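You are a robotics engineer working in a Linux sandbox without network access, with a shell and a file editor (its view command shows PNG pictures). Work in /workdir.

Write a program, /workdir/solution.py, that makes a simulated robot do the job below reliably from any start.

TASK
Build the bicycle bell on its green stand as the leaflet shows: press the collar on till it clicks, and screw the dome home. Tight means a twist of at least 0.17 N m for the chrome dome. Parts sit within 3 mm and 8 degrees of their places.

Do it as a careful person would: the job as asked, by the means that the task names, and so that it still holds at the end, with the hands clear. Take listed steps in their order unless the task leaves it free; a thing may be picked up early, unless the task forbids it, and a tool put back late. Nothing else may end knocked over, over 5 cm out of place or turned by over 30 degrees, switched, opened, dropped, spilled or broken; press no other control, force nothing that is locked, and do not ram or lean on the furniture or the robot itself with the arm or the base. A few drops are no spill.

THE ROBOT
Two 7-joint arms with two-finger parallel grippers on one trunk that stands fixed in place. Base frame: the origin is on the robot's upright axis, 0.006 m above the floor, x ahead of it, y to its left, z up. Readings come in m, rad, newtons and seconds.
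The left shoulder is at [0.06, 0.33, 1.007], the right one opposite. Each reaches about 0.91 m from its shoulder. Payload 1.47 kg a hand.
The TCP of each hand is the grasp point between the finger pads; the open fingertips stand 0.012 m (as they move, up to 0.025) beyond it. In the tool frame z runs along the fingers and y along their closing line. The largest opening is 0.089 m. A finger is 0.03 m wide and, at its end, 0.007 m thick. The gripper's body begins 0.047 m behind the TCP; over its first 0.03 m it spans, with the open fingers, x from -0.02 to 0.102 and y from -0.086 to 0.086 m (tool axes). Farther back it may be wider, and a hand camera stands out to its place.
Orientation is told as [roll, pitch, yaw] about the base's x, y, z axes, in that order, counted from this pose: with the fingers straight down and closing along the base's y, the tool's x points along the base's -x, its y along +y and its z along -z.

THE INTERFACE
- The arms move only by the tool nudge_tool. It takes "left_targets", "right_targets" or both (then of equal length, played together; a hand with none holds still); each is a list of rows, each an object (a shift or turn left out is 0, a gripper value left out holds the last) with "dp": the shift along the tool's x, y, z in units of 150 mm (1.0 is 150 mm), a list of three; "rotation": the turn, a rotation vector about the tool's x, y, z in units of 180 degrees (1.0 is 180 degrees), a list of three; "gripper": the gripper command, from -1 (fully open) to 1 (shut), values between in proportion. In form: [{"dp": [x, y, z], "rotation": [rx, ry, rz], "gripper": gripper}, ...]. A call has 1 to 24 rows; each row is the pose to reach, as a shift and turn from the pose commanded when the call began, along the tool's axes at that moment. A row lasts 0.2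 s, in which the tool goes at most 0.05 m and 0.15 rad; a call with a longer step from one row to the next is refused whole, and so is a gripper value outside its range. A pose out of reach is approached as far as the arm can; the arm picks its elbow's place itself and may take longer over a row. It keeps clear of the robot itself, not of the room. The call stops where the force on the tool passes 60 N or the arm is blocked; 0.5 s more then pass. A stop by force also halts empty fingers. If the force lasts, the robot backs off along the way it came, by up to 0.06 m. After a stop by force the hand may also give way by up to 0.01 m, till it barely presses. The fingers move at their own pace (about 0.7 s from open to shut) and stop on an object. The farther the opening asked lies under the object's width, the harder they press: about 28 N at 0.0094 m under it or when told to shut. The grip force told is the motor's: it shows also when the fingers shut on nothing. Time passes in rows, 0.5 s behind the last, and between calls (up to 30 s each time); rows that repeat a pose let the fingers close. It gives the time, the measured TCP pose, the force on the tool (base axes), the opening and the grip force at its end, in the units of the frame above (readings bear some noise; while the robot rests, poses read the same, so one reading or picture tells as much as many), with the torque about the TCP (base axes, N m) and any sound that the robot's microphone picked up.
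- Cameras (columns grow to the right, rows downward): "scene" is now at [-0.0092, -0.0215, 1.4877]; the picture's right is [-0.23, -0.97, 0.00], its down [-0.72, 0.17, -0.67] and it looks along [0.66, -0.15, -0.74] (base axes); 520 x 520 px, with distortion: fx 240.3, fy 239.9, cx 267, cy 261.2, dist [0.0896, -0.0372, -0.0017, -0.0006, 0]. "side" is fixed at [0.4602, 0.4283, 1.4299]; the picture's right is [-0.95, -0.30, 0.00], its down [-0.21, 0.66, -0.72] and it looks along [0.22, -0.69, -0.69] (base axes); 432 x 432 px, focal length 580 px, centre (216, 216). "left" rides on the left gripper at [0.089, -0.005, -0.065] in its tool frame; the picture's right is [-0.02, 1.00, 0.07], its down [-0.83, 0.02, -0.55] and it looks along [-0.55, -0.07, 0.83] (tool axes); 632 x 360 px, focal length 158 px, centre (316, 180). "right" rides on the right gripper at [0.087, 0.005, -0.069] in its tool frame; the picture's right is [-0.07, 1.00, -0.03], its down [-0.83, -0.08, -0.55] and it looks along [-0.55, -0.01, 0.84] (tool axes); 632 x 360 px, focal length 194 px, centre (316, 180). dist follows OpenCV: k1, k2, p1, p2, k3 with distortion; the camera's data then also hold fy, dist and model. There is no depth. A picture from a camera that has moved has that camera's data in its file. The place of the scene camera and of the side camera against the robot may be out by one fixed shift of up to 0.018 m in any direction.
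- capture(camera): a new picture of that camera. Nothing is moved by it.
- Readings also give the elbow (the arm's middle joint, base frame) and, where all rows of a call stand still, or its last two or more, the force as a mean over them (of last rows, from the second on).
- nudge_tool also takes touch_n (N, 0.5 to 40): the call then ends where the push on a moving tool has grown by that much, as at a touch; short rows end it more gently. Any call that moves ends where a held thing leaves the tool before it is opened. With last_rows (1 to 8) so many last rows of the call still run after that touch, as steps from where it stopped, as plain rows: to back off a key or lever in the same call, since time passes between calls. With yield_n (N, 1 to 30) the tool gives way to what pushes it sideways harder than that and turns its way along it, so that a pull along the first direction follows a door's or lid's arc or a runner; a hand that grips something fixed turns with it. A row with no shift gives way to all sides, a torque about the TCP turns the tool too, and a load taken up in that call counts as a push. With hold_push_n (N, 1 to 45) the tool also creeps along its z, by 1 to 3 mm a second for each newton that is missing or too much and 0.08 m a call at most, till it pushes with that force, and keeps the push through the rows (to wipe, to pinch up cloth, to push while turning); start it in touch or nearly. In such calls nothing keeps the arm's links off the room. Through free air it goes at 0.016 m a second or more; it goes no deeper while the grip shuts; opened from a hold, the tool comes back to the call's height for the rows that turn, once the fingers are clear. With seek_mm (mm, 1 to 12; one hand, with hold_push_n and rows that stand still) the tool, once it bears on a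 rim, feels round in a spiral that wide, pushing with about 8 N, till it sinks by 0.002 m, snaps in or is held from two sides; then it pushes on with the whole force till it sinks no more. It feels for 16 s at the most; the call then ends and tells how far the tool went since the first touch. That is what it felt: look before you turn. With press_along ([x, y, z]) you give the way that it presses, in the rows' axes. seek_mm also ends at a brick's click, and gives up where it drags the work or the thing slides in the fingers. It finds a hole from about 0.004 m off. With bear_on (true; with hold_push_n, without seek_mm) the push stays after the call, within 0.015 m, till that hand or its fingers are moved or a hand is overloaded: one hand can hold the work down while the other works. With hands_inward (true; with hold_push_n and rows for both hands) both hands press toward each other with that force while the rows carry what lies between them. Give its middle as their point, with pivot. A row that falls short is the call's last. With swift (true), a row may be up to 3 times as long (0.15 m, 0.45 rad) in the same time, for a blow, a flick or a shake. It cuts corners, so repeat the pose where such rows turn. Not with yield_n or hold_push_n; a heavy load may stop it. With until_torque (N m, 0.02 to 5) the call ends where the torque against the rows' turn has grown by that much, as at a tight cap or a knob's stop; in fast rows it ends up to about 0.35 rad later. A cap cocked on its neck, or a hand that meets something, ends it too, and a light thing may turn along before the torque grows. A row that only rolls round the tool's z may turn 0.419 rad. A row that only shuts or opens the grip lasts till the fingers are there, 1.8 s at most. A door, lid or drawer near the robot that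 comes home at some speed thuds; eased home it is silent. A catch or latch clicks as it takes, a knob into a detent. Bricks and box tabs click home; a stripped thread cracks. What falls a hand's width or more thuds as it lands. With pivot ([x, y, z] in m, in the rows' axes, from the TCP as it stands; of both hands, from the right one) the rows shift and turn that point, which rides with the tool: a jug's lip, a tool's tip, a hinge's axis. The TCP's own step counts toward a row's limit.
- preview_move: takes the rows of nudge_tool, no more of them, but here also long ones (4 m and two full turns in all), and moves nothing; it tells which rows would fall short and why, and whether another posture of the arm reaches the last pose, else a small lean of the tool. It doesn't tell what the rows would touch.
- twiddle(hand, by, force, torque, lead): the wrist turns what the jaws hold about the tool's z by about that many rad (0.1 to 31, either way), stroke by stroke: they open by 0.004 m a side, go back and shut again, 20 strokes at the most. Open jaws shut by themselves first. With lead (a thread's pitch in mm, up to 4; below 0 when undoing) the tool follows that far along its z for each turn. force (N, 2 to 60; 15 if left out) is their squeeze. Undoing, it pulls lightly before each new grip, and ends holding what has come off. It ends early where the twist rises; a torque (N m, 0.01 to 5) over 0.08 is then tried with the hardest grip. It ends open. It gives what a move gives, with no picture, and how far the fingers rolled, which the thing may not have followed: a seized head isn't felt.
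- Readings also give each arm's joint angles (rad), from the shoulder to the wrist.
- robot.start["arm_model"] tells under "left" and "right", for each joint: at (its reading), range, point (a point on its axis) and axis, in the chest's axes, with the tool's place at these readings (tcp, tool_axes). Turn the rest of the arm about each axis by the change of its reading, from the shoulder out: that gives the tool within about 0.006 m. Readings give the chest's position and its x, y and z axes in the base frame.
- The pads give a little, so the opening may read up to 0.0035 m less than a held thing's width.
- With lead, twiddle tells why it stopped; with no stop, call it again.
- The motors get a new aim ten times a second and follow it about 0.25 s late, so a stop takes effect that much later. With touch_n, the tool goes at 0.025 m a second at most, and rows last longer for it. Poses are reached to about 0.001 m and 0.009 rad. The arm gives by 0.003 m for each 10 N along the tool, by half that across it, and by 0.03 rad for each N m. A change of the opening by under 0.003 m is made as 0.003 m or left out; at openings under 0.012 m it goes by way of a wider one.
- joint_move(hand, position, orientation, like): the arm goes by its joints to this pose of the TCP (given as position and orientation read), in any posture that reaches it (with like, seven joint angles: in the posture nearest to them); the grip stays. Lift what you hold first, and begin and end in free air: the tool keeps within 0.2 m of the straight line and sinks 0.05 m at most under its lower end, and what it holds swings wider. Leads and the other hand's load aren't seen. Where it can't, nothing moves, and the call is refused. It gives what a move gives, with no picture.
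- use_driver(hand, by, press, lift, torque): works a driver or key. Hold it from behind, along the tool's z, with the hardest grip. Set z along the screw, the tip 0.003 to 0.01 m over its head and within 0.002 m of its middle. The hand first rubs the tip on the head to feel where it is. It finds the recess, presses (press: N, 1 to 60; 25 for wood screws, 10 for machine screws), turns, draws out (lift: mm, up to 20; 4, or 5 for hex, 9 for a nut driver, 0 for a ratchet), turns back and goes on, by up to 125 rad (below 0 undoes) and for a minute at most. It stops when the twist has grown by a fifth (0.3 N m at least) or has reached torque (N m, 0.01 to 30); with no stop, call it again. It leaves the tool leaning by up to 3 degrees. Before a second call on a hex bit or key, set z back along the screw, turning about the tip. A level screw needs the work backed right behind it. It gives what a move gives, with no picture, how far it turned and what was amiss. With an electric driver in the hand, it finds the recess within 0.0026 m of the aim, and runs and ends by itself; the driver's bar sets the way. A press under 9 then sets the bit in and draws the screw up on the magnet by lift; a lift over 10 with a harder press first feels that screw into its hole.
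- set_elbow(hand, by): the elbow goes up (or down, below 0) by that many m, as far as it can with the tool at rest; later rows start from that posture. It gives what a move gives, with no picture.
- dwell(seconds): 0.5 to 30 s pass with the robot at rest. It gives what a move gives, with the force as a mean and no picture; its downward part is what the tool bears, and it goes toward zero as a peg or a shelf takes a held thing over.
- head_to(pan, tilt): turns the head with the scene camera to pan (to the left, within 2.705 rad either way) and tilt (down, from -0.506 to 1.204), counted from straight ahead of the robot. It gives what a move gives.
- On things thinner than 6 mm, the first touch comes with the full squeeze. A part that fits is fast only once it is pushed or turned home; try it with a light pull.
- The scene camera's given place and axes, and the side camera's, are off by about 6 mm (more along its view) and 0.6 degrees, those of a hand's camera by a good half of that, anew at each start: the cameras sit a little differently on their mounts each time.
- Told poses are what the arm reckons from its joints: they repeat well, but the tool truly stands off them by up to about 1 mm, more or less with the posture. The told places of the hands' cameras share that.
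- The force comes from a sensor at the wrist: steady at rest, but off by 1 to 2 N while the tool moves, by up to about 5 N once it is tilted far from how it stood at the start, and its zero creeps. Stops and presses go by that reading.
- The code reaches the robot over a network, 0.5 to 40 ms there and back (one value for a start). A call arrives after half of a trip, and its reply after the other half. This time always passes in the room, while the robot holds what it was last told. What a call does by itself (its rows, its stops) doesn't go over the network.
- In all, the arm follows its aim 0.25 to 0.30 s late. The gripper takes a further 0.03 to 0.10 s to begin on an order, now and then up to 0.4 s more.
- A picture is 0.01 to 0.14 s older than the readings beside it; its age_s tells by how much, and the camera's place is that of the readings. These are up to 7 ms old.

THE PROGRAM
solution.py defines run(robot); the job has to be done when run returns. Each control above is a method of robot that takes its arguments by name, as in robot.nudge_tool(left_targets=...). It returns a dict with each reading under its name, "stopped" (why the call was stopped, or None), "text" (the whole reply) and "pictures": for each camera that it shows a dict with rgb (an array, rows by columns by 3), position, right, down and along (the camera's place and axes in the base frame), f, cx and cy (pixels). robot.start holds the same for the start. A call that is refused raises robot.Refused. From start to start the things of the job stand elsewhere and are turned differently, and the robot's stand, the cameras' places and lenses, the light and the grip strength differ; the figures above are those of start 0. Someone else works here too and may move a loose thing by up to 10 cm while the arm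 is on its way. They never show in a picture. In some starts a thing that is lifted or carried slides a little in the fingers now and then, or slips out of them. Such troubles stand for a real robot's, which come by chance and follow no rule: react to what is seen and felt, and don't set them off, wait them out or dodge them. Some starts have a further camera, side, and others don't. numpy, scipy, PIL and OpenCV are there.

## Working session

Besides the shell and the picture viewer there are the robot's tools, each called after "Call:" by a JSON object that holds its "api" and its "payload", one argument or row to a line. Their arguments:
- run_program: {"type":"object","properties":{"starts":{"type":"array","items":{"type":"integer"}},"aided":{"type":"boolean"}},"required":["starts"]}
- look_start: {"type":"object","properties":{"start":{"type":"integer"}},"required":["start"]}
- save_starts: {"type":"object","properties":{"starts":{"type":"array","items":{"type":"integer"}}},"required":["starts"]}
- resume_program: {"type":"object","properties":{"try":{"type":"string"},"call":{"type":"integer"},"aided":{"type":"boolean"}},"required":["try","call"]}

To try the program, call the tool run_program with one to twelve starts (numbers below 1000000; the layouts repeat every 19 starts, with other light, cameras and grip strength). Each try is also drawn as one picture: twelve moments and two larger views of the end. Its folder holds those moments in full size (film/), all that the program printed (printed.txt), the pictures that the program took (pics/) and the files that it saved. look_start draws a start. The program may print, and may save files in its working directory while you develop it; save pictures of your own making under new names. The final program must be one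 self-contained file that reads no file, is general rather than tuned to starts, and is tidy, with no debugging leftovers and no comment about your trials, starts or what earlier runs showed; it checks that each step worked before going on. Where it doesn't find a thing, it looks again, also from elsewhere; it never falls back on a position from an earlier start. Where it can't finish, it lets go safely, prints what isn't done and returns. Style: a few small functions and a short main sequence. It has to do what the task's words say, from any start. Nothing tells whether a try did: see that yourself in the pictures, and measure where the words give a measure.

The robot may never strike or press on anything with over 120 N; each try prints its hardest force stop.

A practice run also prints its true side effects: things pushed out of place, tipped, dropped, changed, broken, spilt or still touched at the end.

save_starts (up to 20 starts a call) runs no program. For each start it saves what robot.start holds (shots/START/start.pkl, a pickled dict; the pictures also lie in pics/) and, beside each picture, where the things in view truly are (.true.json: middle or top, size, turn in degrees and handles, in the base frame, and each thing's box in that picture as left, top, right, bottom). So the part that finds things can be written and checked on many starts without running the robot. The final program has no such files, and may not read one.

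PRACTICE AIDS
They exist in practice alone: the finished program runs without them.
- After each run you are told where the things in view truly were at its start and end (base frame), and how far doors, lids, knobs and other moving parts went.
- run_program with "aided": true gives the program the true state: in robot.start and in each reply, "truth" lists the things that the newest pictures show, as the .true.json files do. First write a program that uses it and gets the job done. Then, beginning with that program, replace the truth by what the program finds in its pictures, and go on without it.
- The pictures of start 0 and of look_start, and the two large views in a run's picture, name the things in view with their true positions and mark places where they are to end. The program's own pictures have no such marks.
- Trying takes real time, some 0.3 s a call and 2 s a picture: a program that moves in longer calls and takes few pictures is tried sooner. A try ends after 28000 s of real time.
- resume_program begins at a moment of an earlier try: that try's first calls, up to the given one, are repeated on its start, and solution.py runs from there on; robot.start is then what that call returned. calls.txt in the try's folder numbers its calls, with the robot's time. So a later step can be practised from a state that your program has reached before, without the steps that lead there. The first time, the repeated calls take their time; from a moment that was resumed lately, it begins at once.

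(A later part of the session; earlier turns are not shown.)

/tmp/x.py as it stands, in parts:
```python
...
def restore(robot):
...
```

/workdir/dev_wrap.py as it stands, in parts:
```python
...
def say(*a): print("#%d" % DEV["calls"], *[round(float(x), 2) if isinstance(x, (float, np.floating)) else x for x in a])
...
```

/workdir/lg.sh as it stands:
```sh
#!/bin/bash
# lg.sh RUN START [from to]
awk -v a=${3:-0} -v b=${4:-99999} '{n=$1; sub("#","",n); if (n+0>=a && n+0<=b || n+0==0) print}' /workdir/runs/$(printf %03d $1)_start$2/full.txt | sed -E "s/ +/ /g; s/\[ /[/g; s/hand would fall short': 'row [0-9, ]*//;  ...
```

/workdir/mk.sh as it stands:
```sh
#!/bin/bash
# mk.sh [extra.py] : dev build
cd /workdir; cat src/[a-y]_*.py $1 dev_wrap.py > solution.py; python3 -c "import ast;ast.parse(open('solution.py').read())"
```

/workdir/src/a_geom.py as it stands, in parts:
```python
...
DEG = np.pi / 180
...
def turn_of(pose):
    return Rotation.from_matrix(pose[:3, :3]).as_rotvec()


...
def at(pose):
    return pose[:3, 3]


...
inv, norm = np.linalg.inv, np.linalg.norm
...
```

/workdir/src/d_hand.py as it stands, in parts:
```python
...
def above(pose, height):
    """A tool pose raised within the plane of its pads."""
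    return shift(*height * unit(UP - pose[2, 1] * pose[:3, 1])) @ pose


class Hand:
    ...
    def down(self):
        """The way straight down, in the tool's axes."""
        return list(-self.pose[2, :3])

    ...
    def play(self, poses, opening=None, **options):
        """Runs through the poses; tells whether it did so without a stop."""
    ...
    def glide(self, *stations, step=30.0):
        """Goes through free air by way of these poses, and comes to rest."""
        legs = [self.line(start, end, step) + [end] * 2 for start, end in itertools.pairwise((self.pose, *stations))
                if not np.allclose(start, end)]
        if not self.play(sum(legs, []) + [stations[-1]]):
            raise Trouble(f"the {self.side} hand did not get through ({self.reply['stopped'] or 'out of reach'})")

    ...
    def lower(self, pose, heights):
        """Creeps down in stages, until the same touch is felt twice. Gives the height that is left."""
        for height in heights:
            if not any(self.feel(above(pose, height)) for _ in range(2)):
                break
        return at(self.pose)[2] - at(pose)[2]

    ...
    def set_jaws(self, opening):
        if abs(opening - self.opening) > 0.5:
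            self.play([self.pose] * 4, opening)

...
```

```bash
cd /workdir && cp /tmp/x0.py /tmp/x.py; cat >> /tmp/x.py <<'E'

def run(robot):
    bench = restore(robot); hand = min(bench.hands, key=lambda h: at(h.pose)[2]); start = hand.pose
    def tell(tag): say(tag, at(hand.pose) - at(start), turn_of(inv(start) @ hand.pose) / DEG, hand.force, hand.opening, hand.reply[hand.side + "_gripper_force"], hand.reply.get("heard"))
    for opening, options, top in ((None, dict(yield_n=2), 31), (7.6, dict(yield_n=2), 31), (None, {}, 31), (None, dict(yield_n=5), 46)):
        tell(str((opening, options)))
        for force in [f for f in (5, 15, 25, 30, 45) if f < top]:
            hand.play([hand.pose] * 10, opening, hold_push_n=force, press_along=hand.down(), **options); tell(force)
            if hand.reply.get("heard"): return
        hand.play([hand.pose] * 10, opening, hold_push_n=1, press_along=hand.down(), **options); tell(1)
        hand.set_jaws(15); hand.glide(above(hand.pose, 25)); hand.glide(above(start, 25)); hand.set_jaws(7.5); hand.lower(start, (12, 8, 5, 2, -3))
E
./mk.sh /tmp/x.py
```

```text
(no output)
```

Call:
{"api": "resume_program", "payload": {
  "try": "052_start82",
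  "call": 485,
  "aided": true
}}

```text
start 82: the program ran to its end; ended at 1092 s after 63 calls; force stops 0; side effects: bell base is still touched; picture: runs/054_start82/film.png
truly, at the start (base frame, m): thumb lever middle [0.597, -0.025, 0.745], turned -30.0 degrees; lever spring middle [0.693, 0.116, 0.754], turned -168.0 degrees; cog middle [0.624, 0.099, 0.754], turned -112.0 degrees; spinner middle [0.75, 0.079, 0.754], turned -101.0 degrees; striker ring middle [0.658, -0.059, 0.754], turned 115.0 degrees; chrome dome middle [0.788, -0.123, 0.755], turned 61.0 degrees; black lock nut middle [0.537, 0.322, 0.754], turned -77.0 degrees; lock washer middle [0.515, 0.375, 0.755], turned -77.0 degrees; hub cone middle [0.598, 0.336, 0.755], turned -77.0 degrees; bell base middle [0.678, 0.029, 0.786], turned -76.0 degrees; snap ring middle [0.571, 0.408, 0.755], turned -77.0 degrees; bicycle bell board middle [0.675, 0.028, 0.744], turned -76.0 degrees; driver middle [0.667, 0.362, 0.756], turned -77.0 degrees; hub sprocket middle [0.533, 0.495, 0.754], turned -77.0 degrees; ball cage middle [0.652, 0.444, 0.756], turned -77.0 degrees
truly, at the end (base frame, m): thumb lever middle [0.652, 0.036, 0.813], turned -77.0 degrees; lever spring middle [0.657, 0.031, 0.809], turned -170.0 degrees; spinner middle [0.675, 0.032, 0.813], turned -77.0 degrees; striker ring middle [0.671, 0.047, 0.818], turned 68.0 degrees; striker ring middle [0.679, 0.016, 0.818], turned 92.0 degrees; collar middle [0.674, 0.032, 0.822], turned 63.0 degrees; chrome dome middle [0.788, -0.123, 0.755], turned 61.0 degrees; bell base middle [0.673, 0.032, 0.786], turned -77.0 degrees; bicycle bell board middle [0.676, 0.028, 0.744], turned -76.0 degrees; leaflet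 middle [0.884, 0.117, 0.866], turned -78.0 degrees; driver middle [0.667, 0.362, 0.756], turned -77.0 degrees; snap ring middle [0.571, 0.408, 0.755], turned -77.0 degrees
```

```bash
cd /workdir && W=160 ./lg.sh 54 82
```

```text
#2 (None, {'yield_n': 2}) [0. 0. 0.] [-0. 0. -0.] [0.5 0.4 0.9] 7.6 0.3 None
#3 5 [1. -0.2 -0.3] [-0.11 -0.06 -0.06] [-1.3 1. 5.7] 7.6 0.0 None
#4 15 [1.1 0. -0.6] [-0.52 -0.46 -0.06] [-1.7 1. 14.4] 7.9 0.1 None
#5 25 [1. -0.3 -0.6] [-1.15 -1.09 -0.01] [-1.2 0.7 25.7] 4.3 13.3 None
#6 30 [0.8 -0.3 -0.6] [-1.55 -1.37 -0.07] [0.5 0.1 30.6] 4.3 12.9 None
#7 1 [-2.3 1.3 -0.2] [0.06 -0.06 -0.06] [1.1 -0.1 1.3] 4.3 13.1 None
 #16 nudge_tool row 6: touch c {} 
 #17 nudge_tool row 5: touch c {} 
#17 (7.6, {'yield_n': 2}) [-0.2 -0.2 -0.3] [0.17 0.06 -0.06] [-0.3 0.4 1.5] 7.9 0.1 None
#18 5 [0. -0.5 -0.4] [0.06 -0.06 -0.06] [-2.2 1.4 6.1] 8.3 0.9 None
#19 15 [-0.3 -0.2 -0.6] [0.23 -0.29 -0.11] [-1.3 0.6 14.1] 7.9 0.1 None
#20 25 [-0.6 -0.2 -1.5] [0.57 -0.35 -0.17] [-1. 1. 24.6] 6.8 13.7 None
#21 30 [-0.7 -0.2 -1.6] [0.29 -0.46 -0.23] [0.2 0.5 29.4] 6.8 14.1 None
#22 1 [-3.8 1.1 -0.2] [1.55 0.57 -0.12] [2.4 -1.5 1. ] 4.3 11.0 None
 #31 nudge_tool row 4: touch c {} 
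 #32 nudge_tool row 4: touch c {} 
#32 (None, {}) [-0.3 -0.6 3.1] [-0.06 0.11 -0.06] [-0.1 0.6 1.4] 7.9 0.5 None
#33 5 [-0.2 -0.7 3.1] [-0.11 -0.11 0. ] [-1. 0.2 4.5] 7.9 0.2 None
#34 15 [0.5 -0.7 3.3] [-0.34 -0.17 -0.06] [-4.2 2.3 15.3] 8.3 1.6 None
#35 25 [0.9 -0.9 3.3] [-0.52 -0.29 -0. ] [-7. 4.4 24.7] 8.6 2.0 None
#36 30 [1.3 -1. 3.3] [-0.52 -0.29 -0. ] [-9.6 5.8 30. ] 8.6 3.3 None
#37 1 [-0.3 0.1 3. ] [-0.06 0.06 -0. ] [0.1 0.6 0.9] 7.9 0.0 None
 #46 nudge_tool row 5: touch c {} 
 #47 nudge_tool row 6: touch c {} 
#47 (None, {'yield_n': 5}) [0.4 0.3 3.3] [0.06 0.11 -0.06] [-0.5 0.7 1.5] 7.9 0.3 None
#48 5 [1.2 0.1 3.5] [0. 0.06 -0.06] [-1.5 1.2 4.8] 7.9 0.8 None
#49 15 [2.1 -0.4 3.6] [-0.4 -0.29 0. ] [-4.9 2.4 15.2] 8.3 1.3 None
#50 25 [-0.1 -0.7 2.8] [-0.34 -0.17 0. ] [-6.7 2.2 25.1] 9.4 2.0 None
#51 30 [-3.6 -2.1 1.7] [-0.92 -0.75 0.05] [-4.1 -0.6 30.1] 7.2 6.7 None
 #52 nudge_tool row 7: the held thing left the tool; the commanded pose is now the {} 
#52 45 [-2.5 -1.3 0.9] [-1.66 -0.8 0.05] [-0.9 1.9 6. ] 8.3 0.1 None
#53 1 [-4. -2.6 2.4] [-1.32 -0.75 0.17] [0.2 0.2 0.6] 7.6 0.0 None
 #62 nudge_tool row 5: touch c {} 
 #63 nudge_tool row 5: touch c {} 
```

```bash
cd /workdir && cat fin.sh mk.sh rs.sh && grep -n "def press_collar" -A75 src/h_build.py && grep -n "def press" -A40 src/d_hand.py
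```

```text
#!/bin/bash
cd /workdir; cat src/[a-y]_*.py | grep -v '#dev' > solution.py
python3 - <<'P'
import ast,re,builtins
s=open('solution.py').read();t=ast.parse(s)
for i,l in enumerate(s.split('\n'),1):
    if len(l)>120: print('long',i,len(l),l.strip()[:70])
loads={n.id for n in ast.walk(t) if isinstance(n,ast.Name) and isinstance(n.ctx,ast.Load)}|{n.attr for n in ast.walk(t) if isinstance(n,ast.Attribute) and isinstance(n.ctx,ast.Load)}
defs={n.name for n in ast.walk(t) if isinstance(n,(ast.FunctionDef,ast.ClassDef))}|{n.id for n in ast.walk(t) if isinstance(n,ast.Name) and isinstance(n.ctx,ast.Store)}|{n.attr for n in ast.walk(t) if isinstance(n,ast.Attribute) and isinstance(n.ctx,ast.Store)}|{n.arg for n in ast.walk(t) if isinstance(n,ast.arg)}|{(a.asname or a.name) for n in ast.walk(t) if isinstance(n,(ast.Import,ast.ImportFrom)) for a in n.names}
print('unused',defs-loads)
print('undefined',{n.id for n in ast.walk(t) if isinstance(n,ast.Name)}-defs-set(dir(builtins)))
for f in ast.walk(t):
    if isinstance(f,ast.FunctionDef):
        L={n.id for n in ast.walk(f) if isinstance(n,ast.Name) and isinstance(n.ctx,ast.Load)}
        S={n.id for n in ast.walk(f) if isinstance(n,ast.Name) and isinstance(n.ctx,ast.Store)}|{a.arg for a in f.args.args}
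        if S-L-{'_'}: print(f.name,S-L-{'_'})
print(len(s.split('\n')),'lines')
P
#!/bin/bash
# mk.sh [extra.py] : dev build
cd /workdir; cat src/[a-y]_*.py $1 dev_wrap.py > solution.py; python3 -c "import ast;ast.parse(open('solution.py').read())"
#!/bin/bash
# rs.sh RUN START CALL ["python line"] : dev build that resumes the build at that call
cd /workdir; python3 st.py $1 $2 $3 > /tmp/x.py; cat >> /tmp/x.py <<F

def run(robot):
    bench = restore(robot)
    ${4:-pass}
    any(attempt(clear_hands, bench) for _ in range(3))
    build(bench)
    any(attempt(clear_hands, bench) for _ in range(3))
    missing = [part.name for part in bench.parts if not part.fitted]
    print("Not done: " + ", ".join(missing) if missing else "The bell is built.")
F
./mk.sh /tmp/x.py
161:def press_collar(bench, collar):
162-    """Presses on the collar with the fingertips, on both sides of the post, until it clicks."""
163-    (hand, _, goal), opening = tool_at_seat(bench, collar), 5.2 * bench.size + 2.6
164-    goal[:3, 3] = apply(bench.seat(collar), (0, 0, COLLAR * bench.size)) - fingertip(opening) * goal[:3, 2]
165-    bench.set_jaws(hand, opening)
166-    bench.move(hand, above(goal, 20))
167-    height = hand.lower(goal, (14, 10, 7, 4, -2))
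168-    say(' touch', height, hand.opening, lean(goal @ DOWN) / DEG)  #dev
169-    for force in range(5, 46, 5):
170-        hand.press(force, yield_n=2)
171-        collar.loose = "snap" not in hand.reply.get("heard", "")
172-        if not collar.loose:
173-            break
174-    say(' pressed', force, collar.loose, at(hand.pose) - at(goal))  #dev
175-    hand.press(1, yield_n=1.5)
176-    let_go(hand, 8)
177-    review(bench, collar, [hand])
178-    if collar.loose and height < 1:
179-        collar.pose = collar.pose @ collar.flip
180-        raise Trouble("the collar went down without a click, as it does when it is upside down")
181-
182-
183-def run_down(hand, dome, start, width, axis):
184-    """Turns the dome stroke by stroke until it bears. Ends with open jaws about it, ready for a new stroke."""
185-    for _ in range(24):
186-        hand.close_on(width)
187-        free = hand.play([shift(z=-1.2) @ about(axis, turn(z=-angle)) @ start
188-                          for angle in np.linspace(0, STROKE, 14)[1:]], until_torque=0.06)
189-        say(' stroke', at(hand.pose)[2] - at(start)[2], hand.force, hand.torque[2] * 1000, heading(hand.pose @ inv(start)) / DEG)  #dev
190-        hand.set_jaws(width + 8)
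191-        hand.glide(above(start, 1.5))
192-        hand.feel(start)
193-        if not free:
194-            return
195-        dome.turned += STROKE
196-    raise Trouble("the dome does not draw down")
197-
198-
199-def bearing_poses(bench, hand, turner):
200-    """The poses at which shut fingers bear on the stand's foot, those farthest from the turning hand first."""
201-    sweep = [(hand_shape(round(turner.opening)), about(at(bench.pose), turn(z=-angle)) @ turner.pose)
202-             for angle in np.linspace(0, SHORT_STROKE, 3)]
203-    outward, choices = np.arctan2(*(at(bench.pose) - hand.shoulder)[1::-1]), []
204-    slants = box(range(-45, 46, 15), range(56, 75, 6), (100, 120, 240, 260)) * DEG
205-    for x, (swing, tilt, roll) in itertools.product((-32, 0, 32), slants):
206-        tool = turn(z=outward + swing) @ turn(y=-tilt) @ turn(z=roll) @ DOWN
207-        corner = min(apply(tool, box((-15, 15), (-7, 7), (fingertip(0),))), key=lambda point: point[2])
208-        pose = shift(*apply(bench.pose, bench.size * np.array([x, -26, FOOT])) - corner) @ tool
209-        if (hand.reaches(pose, 10) and gap(hand_shape(0), pose, bench.things()[:2]) > 10
210-                and gap(hand_shape(0), shift(z=4) @ pose, bench.things()[2:]) > 2):
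211-            choices.append((-gap(hand_shape(0), pose, sweep, 60), pose))
212-    say(' bearing', [round(-choice[0]) for choice in by_cost(choices)[:4]])  #dev
213-    return [pose for _, pose in by_cost(choices)]
214-
215-
216-@contextlib.contextmanager
217-def holding_stand(bench, hand, turner):
218-    """Has the free hand hold the stand down, which would else turn with the dome."""
219-    hand.set_jaws(0)
220-    for pose in bearing_poses(bench, hand, turner)[:12]:
221-        over = shift(z=4) @ pose
222-        route = bench.route(hand, over @ shift(z=-90))
223-        if route and hand.can_follow(*route, over, pose):
224-            break
225-    else:
226-        raise Trouble("no hand gets at the stand's foot")
227-    hand.glide(*route, over @ shift(z=-30))
228-    hand.tare()
229-    try:
230-        if not hand.feel(over, 6) or hand.feel(shift(z=-6) @ pose):
231-            raise Trouble("the fingers did not come to bear on the stand's foot")
232-        hand.bear_down(22)
233-        say(' bears', DEV['truth'].get('bell base', [{}])[0].get('yaw'), at(hand.pose) - at(pose), hand.force, hand.opening, turn_of(inv(pose) @ hand.pose) / DEG)  #dev
234-        yield
235-    finally:
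236-        hand.press(1)
138:    def press(self, force, **options):
139-        """Pushes straight down with this force."""
140-        self.play([self.pose] * 10, self.opening, hold_push_n=force, press_along=self.down(), **options)
141-
142-    def bear_down(self, force):
143-        """Keeps pushing straight down. A slanted hand also pushes sideways, so it gives way as the push grows."""
144-        for share in (0.3, 0.6, 0.8, 1, 1, 1, 1):
145-            sideways = (self.force - self.free_force)[:2]
146-            self.play([shift(*0.2 * sideways) @ self.pose] * 6, hold_push_n=share * force, press_along=self.down())
147-            say('  sideways', self.force - self.free_force, at(self.pose))  #dev
148-        self.press(force, bear_on=True)
149-
150-    def set_jaws(self, opening):
151-        if abs(opening - self.opening) > 0.5:
152-            self.play([self.pose] * 4, opening)
153-
154-    def close_on(self, width):
155-        self.set_jaws(0)
156-        say(' closed', self.opening, width, self.force)  #dev
157-        if abs(self.opening - width) > 2 + 0.06 * width or self.opening < 0.4 * width:
158-            raise Trouble(f"the jaws closed to {self.opening:.0f} mm on a part of {width:.0f} mm")
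159-
160-    def unload(self):
161-        part, self.load = self.load, None
162-        part.pose = self.pose @ self.grip
163-        return part
164-
165-    def rest(self):
166-        self.read(self.robot.dwell(seconds=0.5))
167-
168-    def tare(self):
169-        self.rest()
170-        self.free_force = self.force
171-
172-    def look(self):
173-        self.tare()
174-        return View(self.robot.capture(camera=self.side)["pictures"][self.side], self)
```

```bash
cd /workdir && cat src/d_hand.py && cat src/h_build.py
```

```text
# ---------------------------------------------------------------- the hands

FULL_STRETCH, OPEN = 647.0, 89.0
ELBOW_UP = [0.0, 0.0, 0.0, 1.77, 0.0, 1.37, 1.57]


def above(pose, height):
    """A tool pose raised within the plane of its pads."""
    return shift(*height * unit(UP - pose[2, 1] * pose[:3, 1])) @ pose


class Hand:
    def __init__(self, robot, side):
        self.robot, self.side = robot, side
        start = robot.start
        self.shoulder = 1000 * (np.array(start["chest position"]) + start["arm_model"][side]["point"][0])
        self.arm_error = np.zeros(3)
        self.read(start)
        self.told_mount = inv(self.pose) @ camera_pose(start["pictures"][side])
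        self.mount_error = np.zeros(6)
        self.home = self.backdrops = self.bell = self.load = None
        self.width, self.grip, self.free_force = 0.0, np.eye(4), self.force

    @property
    def mount(self):
        return self.told_mount @ nudge(self.mount_error)

    def set_errors(self, mount_error, arm_error):
        self.mount_error, self.arm_error = mount_error, arm_error
        self.read(self.reply)

    def read(self, reply):
        self.reply = reply
        self.pose = shift(*1000 * np.array(reply[self.side + "_position"]) + self.arm_error)
        self.pose[:3, :3] = Rotation.from_euler("xyz", reply[self.side + "_orientation"]).as_matrix() @ DOWN[:3, :3]
        self.opening = 1000 * reply[self.side + "_opening"]
        self.force = np.array(reply[self.side + "_force"])
        self.torque = np.array(reply[self.side + "_torque"])
        return reply

    def twist(self, point):
        """The torque on the tool (N m) about the upright axis through a point."""
        return self.torque[2] + np.cross(at(self.pose) - point, self.force)[2] / 1000

    def down(self):
        """The way straight down, in the tool's axes."""
        return list(-self.pose[2, :3])

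    def wound_up(self):
        """Tells whether the wrist has flipped over, which leaves it little play."""
        return self.reply[self.side + "_joint angles"][5] < 0

    def unfold(self):
        """Goes home by the joints, into the posture with the elbow up."""
        angles = Rotation.from_matrix((self.home @ DOWN)[:3, :3]).as_euler("xyz")
        self.read(self.robot.joint_move(hand=self.side, position=list(at(self.home) / 1000),
                                        orientation=list(angles), like=ELBOW_UP))

    def wrist(self, pose):
        """How far the wrist is from the shoulder at this pose, and how far the hand is rolled."""
        flange = apply(pose, (0, 0, -247)) - self.shoulder
        forearm = flange - 300 * UP
        outward = unit(forearm - (forearm @ pose[:3, 2]) * pose[:3, 2])
        return norm(flange - 76 * outward), np.arctan2(-outward @ pose[:3, 1], outward @ pose[:3, 0])

    def reaches(self, pose, spare=0.0):
        stretch, roll = self.wrist(pose)
        return 290 < stretch < FULL_STRETCH - spare and abs(roll) < 2.7

    def raised(self, pose, height):
        """The pose lifted to at least this height, and drawn in as far as the reach asks."""
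        pose = shift(z=max(0, height - at(pose)[2])) @ pose
        inward = unit((self.shoulder - at(pose)) * (1, 1, 0))
        return shift(*1.2 * inward * max(0, self.wrist(pose)[0] - FULL_STRETCH)) @ pose

    def line(self, start, end, step=30.0):
        """Poses along the straight way, rolling the way round that the wrist allows."""
        change = inv(start) @ end
        roll = np.arctan2(change[1, 0] - change[0, 1], change[0, 0] + change[1, 1])
        roll += 2 * np.pi * round((self.wrist(end)[1] - self.wrist(start)[1] - roll) / (2 * np.pi))
        swing = turn_of(change @ turn(z=-roll))
        count = int(max(norm(at(change)) / step, (norm(swing) + abs(roll)) / 0.135)) + 1
        return [start @ shift(*at(change) * s) @ turn(*swing * s) @ turn(z=roll * s)
                for s in np.arange(1, count + 1) / count]

    def targets(self, origin, poses, **grip):
        rows, twist = [], np.zeros(3)
        for step in inv(origin) @ poses:
            short = turn_of(step)
            twist = min(short, short - 2 * np.pi * unit(short), key=lambda way: norm(way - twist))
            rows.append({"dp": list(at(step) / 150), "rotation": list(twist / np.pi), **grip})
        return {self.side + "_targets": rows}

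    def can_follow(self, *stations):
        """Asks the robot whether the arm would get through these poses."""
        legs = [self.line(start, end, 50) for start, end in itertools.pairwise((self.pose, *stations))]
        stride = 1 + sum(map(len, legs)) // (24 - len(legs))
        poses = [pose for leg in legs for pose in leg[::-stride][::-1]]
        return "fall short" not in self.robot.preview_move(**self.targets(self.pose, poses))["text"]

    def play(self, poses, opening=None, **options):
        """Runs through the poses; tells whether it did so without a stop."""
        grip = {} if opening is None else {"gripper": float(np.clip(1 - 2 * opening / OPEN, -1, 1))}
        origin = self.pose
        for first in range(0, len(poses), 24):
            batch = poses[first:first + 24]
            self.read(self.robot.nudge_tool(**self.targets(origin, batch, **grip), **options))
            origin = batch[-1]
            if self.load and ("left the tool" in str(self.reply["stopped"]) or self.opening < 0.4 * self.width):
                self.load.lost = True
                raise Trouble(f"the {self.unload().name} slipped out of the fingers")
            if self.reply["stopped"] or norm(at(self.pose) - at(origin)) > 15:
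                return False
        return True

    def glide(self, *stations, step=30.0):
        """Goes through free air by way of these poses, and comes to rest."""
        legs = [self.line(start, end, step) + [end] * 2 for start, end in itertools.pairwise((self.pose, *stations))
                if not np.allclose(start, end)]
        if not self.play(sum(legs, []) + [stations[-1]]):
            raise Trouble(f"the {self.side} hand did not get through ({self.reply['stopped'] or 'out of reach'})")

    def feel(self, pose, force=4.0):
        """Creeps to the pose; tells whether it got there without touching anything."""
        way = at(pose) - at(self.pose)
        shares = np.linspace(1, 0, int(norm(way) / 0.8) + 2)[1:]
        return self.play([shift(*-way * share) @ pose for share in shares] + [pose], touch_n=force)

    def lower(self, pose, heights):
        """Creeps down in stages, until the same touch is felt twice. Gives the height that is left."""
        for height in heights:
            if not any(self.feel(above(pose, height)) for _ in range(2)):
                break
        return at(self.pose)[2] - at(pose)[2]

    def press(self, force, **options):
        """Pushes straight down with this force."""
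        self.play([self.pose] * 10, self.opening, hold_push_n=force, press_along=self.down(), **options)

    def bear_down(self, force):
        """Keeps pushing straight down. A slanted hand also pushes sideways, so it gives way as the push grows."""
        for share in (0.3, 0.6, 0.8, 1, 1, 1, 1):
            sideways = (self.force - self.free_force)[:2]
            self.play([shift(*0.2 * sideways) @ self.pose] * 6, hold_push_n=share * force, press_along=self.down())
            say('  sideways', self.force - self.free_force, at(self.pose))  #dev
        self.press(force, bear_on=True)

    def set_jaws(self, opening):
        if abs(opening - self.opening) > 0.5:
            self.play([self.pose] * 4, opening)

    def close_on(self, width):
        self.set_jaws(0)
        say(' closed', self.opening, width, self.force)  #dev
        if abs(self.opening - width) > 2 + 0.06 * width or self.opening < 0.4 * width:
            raise Trouble(f"the jaws closed to {self.opening:.0f} mm on a part of {width:.0f} mm")

    def unload(self):
        part, self.load = self.load, None
        part.pose = self.pose @ self.grip
        return part

    def rest(self):
        self.read(self.robot.dwell(seconds=0.5))

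    def tare(self):
        self.rest()
        self.free_force = self.force

    def look(self):
        self.tare()
        return View(self.robot.capture(camera=self.side)["pictures"][self.side], self)


# ---------------------------------------------------------------- handling the parts

TIGHT, HOME, SHORT_STROKE = 0.2, 0.3, 24 * DEG


def grasp(bench, part, plan):
    """Closes the jaws on the part, after a last look from just over it."""
    hand = plan.hand
    bench.set_jaws(hand, plan.opening)
    bench.move(hand, above(plan.pick, 30))
    views, screens = [hand.look()], bench.things(part)[1:]
    pose = fit_pose(views, part.shape, part.pose, [2, 2, 0.01, 0.001, 0.001, 3], screens=screens)
    gone = match(views, part, pose, screens) < 0.15 or norm(at(pose) - at(part.pose)) > 2 + 0.05 * plan.width
    say(' hover', match(views, part, pose, screens), in_sight(views, part, pose, screens), at(pose) - at(part.pose))  #dev
    if gone and in_sight(views, part, pose, screens):
        raise Trouble(f"the {part.name} is no longer where it was")
    part.failed_picks.append(plan.pick)
    if hand.lower(plan.pick, (16, 10, 6, 3, 0)) > 2:
        say(' stopped', at(hand.pose) - at(plan.pick), hand.force, hand.free_force, hand.wrist(plan.pick), hand.reply[hand.side + "_joint angles"])  #dev
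        raise Trouble(f"the fingers did not get down to the {part.name}")
    hand.close_on(plan.width)


def lift(part, plan):
    """Lifts the part, and feels on the way that nothing heavy comes along."""
    hand = plan.hand
    hand.load, hand.width, hand.grip = part, plan.width, inv(hand.pose) @ plan.pick @ plan.grip
    hand.grip[1, 3] = plan.grip[1, 3]
    part.pose = hand.pose @ hand.grip
    part.failed_picks.pop()
    start = hand.pose
    if not hand.feel(above(start, 3), 9) or hand.force[2] < hand.free_force[2] - 2.5:
        say(' caught', hand.force, hand.free_force)  #dev
        hand.play([start] * 3)
        hand.unload().failed_picks.append(plan.pick)
        raise Trouble(f"the {part.name} is caught")
    say(' lifted', hand.opening, hand.force - hand.free_force)  #dev
    hand.glide(above(start, 30), step=6)


def let_go(hand, spare=RELEASE):
    if hand.load:
        hand.unload()
    hand.set_jaws(hand.opening + spare)
    hand.glide(above(hand.pose, 25), step=6)


def set_down(bench, hand, put):
    bench.move(hand, above(put, 15))
    hand.lower(put, (6, 2, -0.5))
    say(' set down', at(hand.pose - put)[2], hand.force)  #dev
    let_go(hand, RELEASE + 3)


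def put_away(bench, hand):
    """Sets a held part down on a free place of the board, the way up that it lay; with no way there, right below."""
    with contextlib.suppress(Trouble):
        track_stand(bench, bench.inspect(apply(bench.pose, RIM * UP), 170, 2))
    if not hand.load:
        return
    pick = hand.load.pose @ inv(hand.grip)
    tilt = np.arctan2(pick[2, 0], -pick[2, 2])
    puts = resting_puts(bench, hand, hand.load, hand.grip, hand.width, tilt, *resting_places(bench, hand.load))
    for put in itertools.chain(itertools.islice(puts, 3), [pick]):
        if bench.route(hand, above(put, 15)):
            set_down(bench, hand, put)
            return
    hand.feel(shift(z=at(bench.pose)[2] - at(hand.pose)[2]) @ hand.pose)
    let_go(hand)


def turn_over(bench, giver):
    """Passes the dome, held by its open side, to the other hand, which sets it down upright."""
    dome, taker, back = giver.load, bench.other(giver), shift(z=-70)
    give, take = choose_meeting(bench, giver, back)
    bench.move(giver, give)
    take = giver.pose @ inv(give) @ take
    taker.set_jaws(giver.width + 14)
    bench.travel(taker, take @ back)
    if not all(taker.feel(take @ shift(z=-short), 6) for short in (30, 10, 0)):
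        raise Trouble("the second hand did not get at the dome")
    taker.close_on(giver.width)
    taker.load, taker.width, taker.grip = dome, giver.width, inv(taker.pose) @ giver.pose @ giver.grip
    giver.load, dome.pose = None, dome.pose @ dome.flip
    giver.set_jaws(OPEN)
    giver.glide(give @ back, step=10)
    put_away(bench, taker)


def push_clear(bench, part):
    """Pushes a part that no grip gets at to a place with more room."""
    hand, start, end = choose_push(bench, part)
    say('push', part.name, hand.side, at(inv(bench.pose) @ end) - at(inv(bench.pose) @ start), lean(start @ DOWN) / DEG)  #dev
    bench.set_jaws(hand, 0)
    bench.move(hand, start @ shift(z=-60))
    hand.glide(start @ shift(z=-20))
    if all(hand.feel(start @ shift(z=-back)) for back in (12, 6, 3, 0)):
        hand.feel(end)
        part.pose, part.failed_picks = shift(*at(hand.pose) - at(start) - 3 * unit(at(end) - at(start))) @ part.pose, []
    hand.glide(hand.pose @ shift(z=-60), step=6)


def check_grip(hand, view):
    """Sees how the part sits between the pads, where it may have slid."""
    def rated(slide, weight):
        def place(change):
            return [view.tool @ about(fingertip(hand.opening) * UP, nudge(slide + change)) @ hand.grip]

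        spread = [0.5, 0.3, 0.5, 0.5, 2, 0.5] if weight == 1 else [1, 0.5, 1.5, 0.5, 6, 0.5]
        pose = place(fit([(view, hand.load.shape, ())], place, spread, (4, 3, 2, 2)))[0]
        return weight * view.agreement(hand.load.shape, pose), pose

    found = [rated(np.zeros(6), 1)] + [rated(np.array([d / 2, 0, d, 0, 0, 0]), 0.75) for d in (-4, -2, 0, 2, 4)]
    say(' in hand', np.array([one[0] for one in found]), at(inv(view.tool) @ max(found, key=lambda one: one[0])[1]) - at(hand.grip))  #dev
    hand.grip = inv(view.tool) @ max(found, key=lambda one: one[0])[1]
    say('  held', check(hand.load, hand.pose @ hand.grip))  #dev


def insert(bench, hand, put):
    """Lines the held part up with its pin and slides it down; feels for the pin if it does not go."""
    part = hand.load
    bench.move(hand, bench.clear_over(hand, above(put, part.entry + 8)))
    hand.play(hand.line(hand.pose, above(put, part.entry + 5), 4), touch_n=4)
    view = hand.look()
    if track_stand(bench, [view]) > 3:
        raise Trouble("the stand has been moved")
    check_grip(hand, view)
    goal = shift(*at(bench.seat(part)) - at(put @ hand.grip)) @ put
    stages = (part.entry + 3, part.entry + 1, *np.arange(part.entry - 3, part.slack + 1, -5), part.slack - 1)
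    hand.lower(goal, stages)
    if part.name == "dome":
        say(' touched', at(hand.pose) - at(goal), hand.force)  #dev
        hand.play([shift(*offset) @ hand.pose for offset in circle(0.8, 0, sides=12)] + [hand.pose] * 3,
                  hold_push_n=4, press_along=hand.down())
    if at(hand.pose)[2] - at(goal)[2] > PROUD:
        say(' blocked', at(hand.pose) - at(goal), hand.force)  #dev
        hand.play([hand.pose] * 3, hold_push_n=6, seek_mm=4, press_along=hand.down())
    say(' lowered', at(hand.pose) - at(goal), hand.force)  #dev
    if at(hand.pose)[2] - at(goal)[2] > PROUD:
        raise Trouble(f"the {part.name} does not go down its pin")
    let_go(hand)


def swivel(hand, put):
    """Turns a part that is held on its pin."""
    hand.play(hand.line(hand.pose, put, 1) + [put] * 2, touch_n=6)
    let_go(hand)


# ---------------------------------------------------------------- the collar and the dome

def tool_at_seat(bench, part):
    """The hand that best gets at the part on its seat, the width it holds and its pose there."""
    for _, hand, width, _, put in fitting_grips(bench, part):
        return hand, width, put
    raise Trouble(f"no hand gets at the {part.name}")


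def press_collar(bench, collar):
    """Presses on the collar with the fingertips, on both sides of the post, until it clicks."""
    (hand, _, goal), opening = tool_at_seat(bench, collar), 5.2 * bench.size + 2.6
    goal[:3, 3] = apply(bench.seat(collar), (0, 0, COLLAR * bench.size)) - fingertip(opening) * goal[:3, 2]
    bench.set_jaws(hand, opening)
    bench.move(hand, above(goal, 20))
    height = hand.lower(goal, (14, 10, 7, 4, -2))
    say(' touch', height, hand.opening, lean(goal @ DOWN) / DEG)  #dev
    for force in range(5, 46, 5):
        hand.press(force, yield_n=2)
        collar.loose = "snap" not in hand.reply.get("heard", "")
        if not collar.loose:
            break
    say(' pressed', force, collar.loose, at(hand.pose) - at(goal))  #dev
    hand.press(1, yield_n=1.5)
    let_go(hand, 8)
    review(bench, collar, [hand])
    if collar.loose and height < 1:
        collar.pose = collar.pose @ collar.flip
        raise Trouble("the collar went down without a click, as it does when it is upside down")


def run_down(hand, dome, start, width, axis):
    """Turns the dome stroke by stroke until it bears. Ends with open jaws about it, ready for a new stroke."""
    for _ in range(24):
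        hand.close_on(width)
        free = hand.play([shift(z=-1.2) @ about(axis, turn(z=-angle)) @ start
                          for angle in np.linspace(0, STROKE, 14)[1:]], until_torque=0.06)
        say(' stroke', at(hand.pose)[2] - at(start)[2], hand.force, hand.torque[2] * 1000, heading(hand.pose @ inv(start)) / DEG)  #dev
        hand.set_jaws(width + 8)
        hand.glide(above(start, 1.5))
        hand.feel(start)
        if not free:
            return
        dome.turned += STROKE
    raise Trouble("the dome does not draw down")


def bearing_poses(bench, hand, turner):
    """The poses at which shut fingers bear on the stand's foot, those farthest from the turning hand first."""
    sweep = [(hand_shape(round(turner.opening)), about(at(bench.pose), turn(z=-angle)) @ turner.pose)
             for angle in np.linspace(0, SHORT_STROKE, 3)]
    outward, choices = np.arctan2(*(at(bench.pose) - hand.shoulder)[1::-1]), []
    slants = box(range(-45, 46, 15), range(56, 75, 6), (100, 120, 240, 260)) * DEG
    for x, (swing, tilt, roll) in itertools.product((-32, 0, 32), slants):
        tool = turn(z=outward + swing) @ turn(y=-tilt) @ turn(z=roll) @ DOWN
        corner = min(apply(tool, box((-15, 15), (-7, 7), (fingertip(0),))), key=lambda point: point[2])
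        pose = shift(*apply(bench.pose, bench.size * np.array([x, -26, FOOT])) - corner) @ tool
        if (hand.reaches(pose, 10) and gap(hand_shape(0), pose, bench.things()[:2]) > 10
                and gap(hand_shape(0), shift(z=4) @ pose, bench.things()[2:]) > 2):
            choices.append((-gap(hand_shape(0), pose, sweep, 60), pose))
    say(' bearing', [round(-choice[0]) for choice in by_cost(choices)[:4]])  #dev
    return [pose for _, pose in by_cost(choices)]


@contextlib.contextmanager
def holding_stand(bench, hand, turner):
    """Has the free hand hold the stand down, which would else turn with the dome."""
    hand.set_jaws(0)
    for pose in bearing_poses(bench, hand, turner)[:12]:
        over = shift(z=4) @ pose
        route = bench.route(hand, over @ shift(z=-90))
        if route and hand.can_follow(*route, over, pose):
            break
    else:
        raise Trouble("no hand gets at the stand's foot")
    hand.glide(*route, over @ shift(z=-30))
    hand.tare()
    try:
        if not hand.feel(over, 6) or hand.feel(shift(z=-6) @ pose):
            raise Trouble("the fingers did not come to bear on the stand's foot")
        hand.bear_down(22)
        say(' bears', DEV['truth'].get('bell base', [{}])[0].get('yaw'), at(hand.pose) - at(pose), hand.force, hand.opening, turn_of(inv(pose) @ hand.pose) / DEG)  #dev
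        yield
    finally:
        hand.press(1)
        say(' eased', at(hand.pose) - at(pose), hand.force, hand.opening, turn_of(inv(pose) @ hand.pose) / DEG)  #dev
        hand.glide(shift(z=5) @ hand.pose)
        say(' up', at(hand.pose) - at(pose), hand.force)  #dev
        hand.glide(route[-1], step=10)
        hand.glide(*route[::-1], hand.home)


def tighten(hand, width, axis):
    """Twists the dome on by ever smaller steps; tells whether it has come to its stop, or gone on tight for long."""
    start, tight_turn = hand.pose, 0
    for _ in range(3):
        slack, twist, turned, done = hand.twist(axis), 0, 0, False
        hand.close_on(width)
        while not done and turned < SHORT_STROKE:
            step = np.interp(twist, (0, HOME), (1.4, 0.4)) * DEG
            hand.play([about(axis, turn(z=-step * share)) @ hand.pose for share in (0.5, 1, 1)])
            twist, turned = hand.twist(axis) - slack, turned + step
            tight_turn += step * (twist > TIGHT)
            done = twist > HOME or tight_turn > 18 * DEG
            say(' twist', twist * 1000, hand.force, heading(hand.pose @ inv(start)) / DEG, np.array(hand.reply[('left', 'right')[hand.side == 'left'] + '_force']), 1000 * np.array(hand.reply[('left', 'right')[hand.side == 'left'] + '_position']))  #dev
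        hand.set_jaws(width + 8)
        if done:
            return True
        hand.glide(start)
    return False


def screw_dome(bench, dome):
    (hand, width, start), axis = tool_at_seat(bench, dome), at(bench.pose)
    bench.set_jaws(hand, width + 10)
    bench.move(hand, above(start, 25))
    if hand.lower(start, (12, 4, 0)) > 2:
        raise Trouble("the fingers did not get down to the dome")
    run_down(hand, dome, start, width, axis)
    if dome.turned < 2 * np.pi:
        raise Trouble("the dome bears too soon")
    with holding_stand(bench, bench.other(hand), hand):
        dome.loose = not tighten(hand, width, axis)
    let_go(hand, 0)
    review(bench, dome, [hand])


# ---------------------------------------------------------------- the job

def carry_out(bench, part, plan):
    grasp(bench, part, plan)
    if plan.fits and bench.on_pin(part, 2):
        swivel(plan.hand, plan.put)
        return
    lift(part, plan)
    if plan.fits:
        insert(bench, plan.hand, plan.put)
    elif part.name == "dome" and lean(part.pose) > np.pi / 2:
        turn_over(bench, plan.hand)
    else:
        set_down(bench, plan.hand, plan.put)


def make_room(bench, part):
    """Frees a part that no grip gets at. If it is in the bell, the last part comes off again, unless that is fast."""
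    mounted = [other for other in bench.parts if bench.on_pin(other)]
    if not (mounted and bench.astray(part)) or mounted[-1].name == "collar" and not mounted[-1].loose:
        push_clear(bench, part)
        return
    mounted[-1].fitted = False
    bench.ground = Ground(bench)
    if not (plan := choose_plan(bench, mounted[-1])):
        raise Trouble(f"the {mounted[-1].name} cannot be taken off")
    carry_out(bench, mounted[-1], plan)


def fit_part(bench, part):
    """One go at a part: it either ends fitted or lies better for the next go."""
    locate(bench, part)
    if not (bench.on_pin(part) if part.loose else bench.seated(part)):
        if not (plan := choose_plan(bench, part)):
            make_room(bench, part)
            return
        carry_out(bench, part, plan)
        if plan.fits:
            review(bench, part, [plan.hand])
    if part.loose and bench.on_pin(part):
        {"collar": press_collar, "dome": screw_dome}[part.name](bench, part)
    if part.lost:
        raise Trouble(f"the {part.name} is not on its pin")
    part.fitted = bench.seated(part) and not part.loose


def next_part(bench):
    """The part whose turn it is, unless another one has fallen into the bell."""
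    return min((part for part in bench.parts if not part.fitted), key=lambda part: not bench.astray(part), default=None)


def unfold_arms(bench):
    for hand in bench.hands:
        hand.unfold()


def clear_hands(bench):
    """Lets go safely, backs off and takes both hands home."""
    for hand in bench.hands:
        hand.rest()
        if not hand.load and hand.opening > 1 and hand.reply[hand.side + "_gripper_force"] > 5:
            hand.set_jaws(hand.opening + RELEASE)
        if bench.room(hand, hand.pose) < CLEAR:
            hand.play(hand.line(hand.pose, above(hand.pose, 30), 4), touch_n=10)
        if hand.load:
            put_away(bench, hand)
    for hand in bench.hands:
        if not attempt(Bench.travel, bench, hand, hand.home) and at(hand.pose)[2] < at(hand.home)[2] - 100:
            hand.glide(hand.raised(hand.pose, at(hand.home)[2] - 80))
        hand.unfold()


def attempt(step, bench, *arguments):
    """Runs a step, and tells whether it went without trouble."""
    try:
        step(bench, *arguments)
    except (Trouble, bench.robot.Refused) as trouble:
        print("Trouble:", trouble)
        return False
    return True


def build(bench):
    while (part := next_part(bench)) and part.goes < 16:
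        part.goes += 1
        if not attempt(fit_part, bench, part) or any(hand.wound_up() for hand in bench.hands):
            any(attempt(clear_hands, bench) for _ in range(3))


def run(robot):
    bench = Bench(robot)
    attempt(unfold_arms, bench)
    if any(attempt(measure_kit, bench) for _ in range(3)):
        build(bench)
    any(attempt(clear_hands, bench) for _ in range(3))
    missing = [part.name for part in bench.parts if not part.fitted]
    print("Not done: " + ", ".join(missing) if missing else "The bell is built.")
```

```bash
cd /workdir; ls runs | tail -5; for d in runs/053* runs/054*; do echo $d; cut -c1-200 $d/printed.txt | head -50; done
```

```text
052_start90
052_start91
052_start92
053_start82
054_start82
runs/053_start82

runs/054_start82
```

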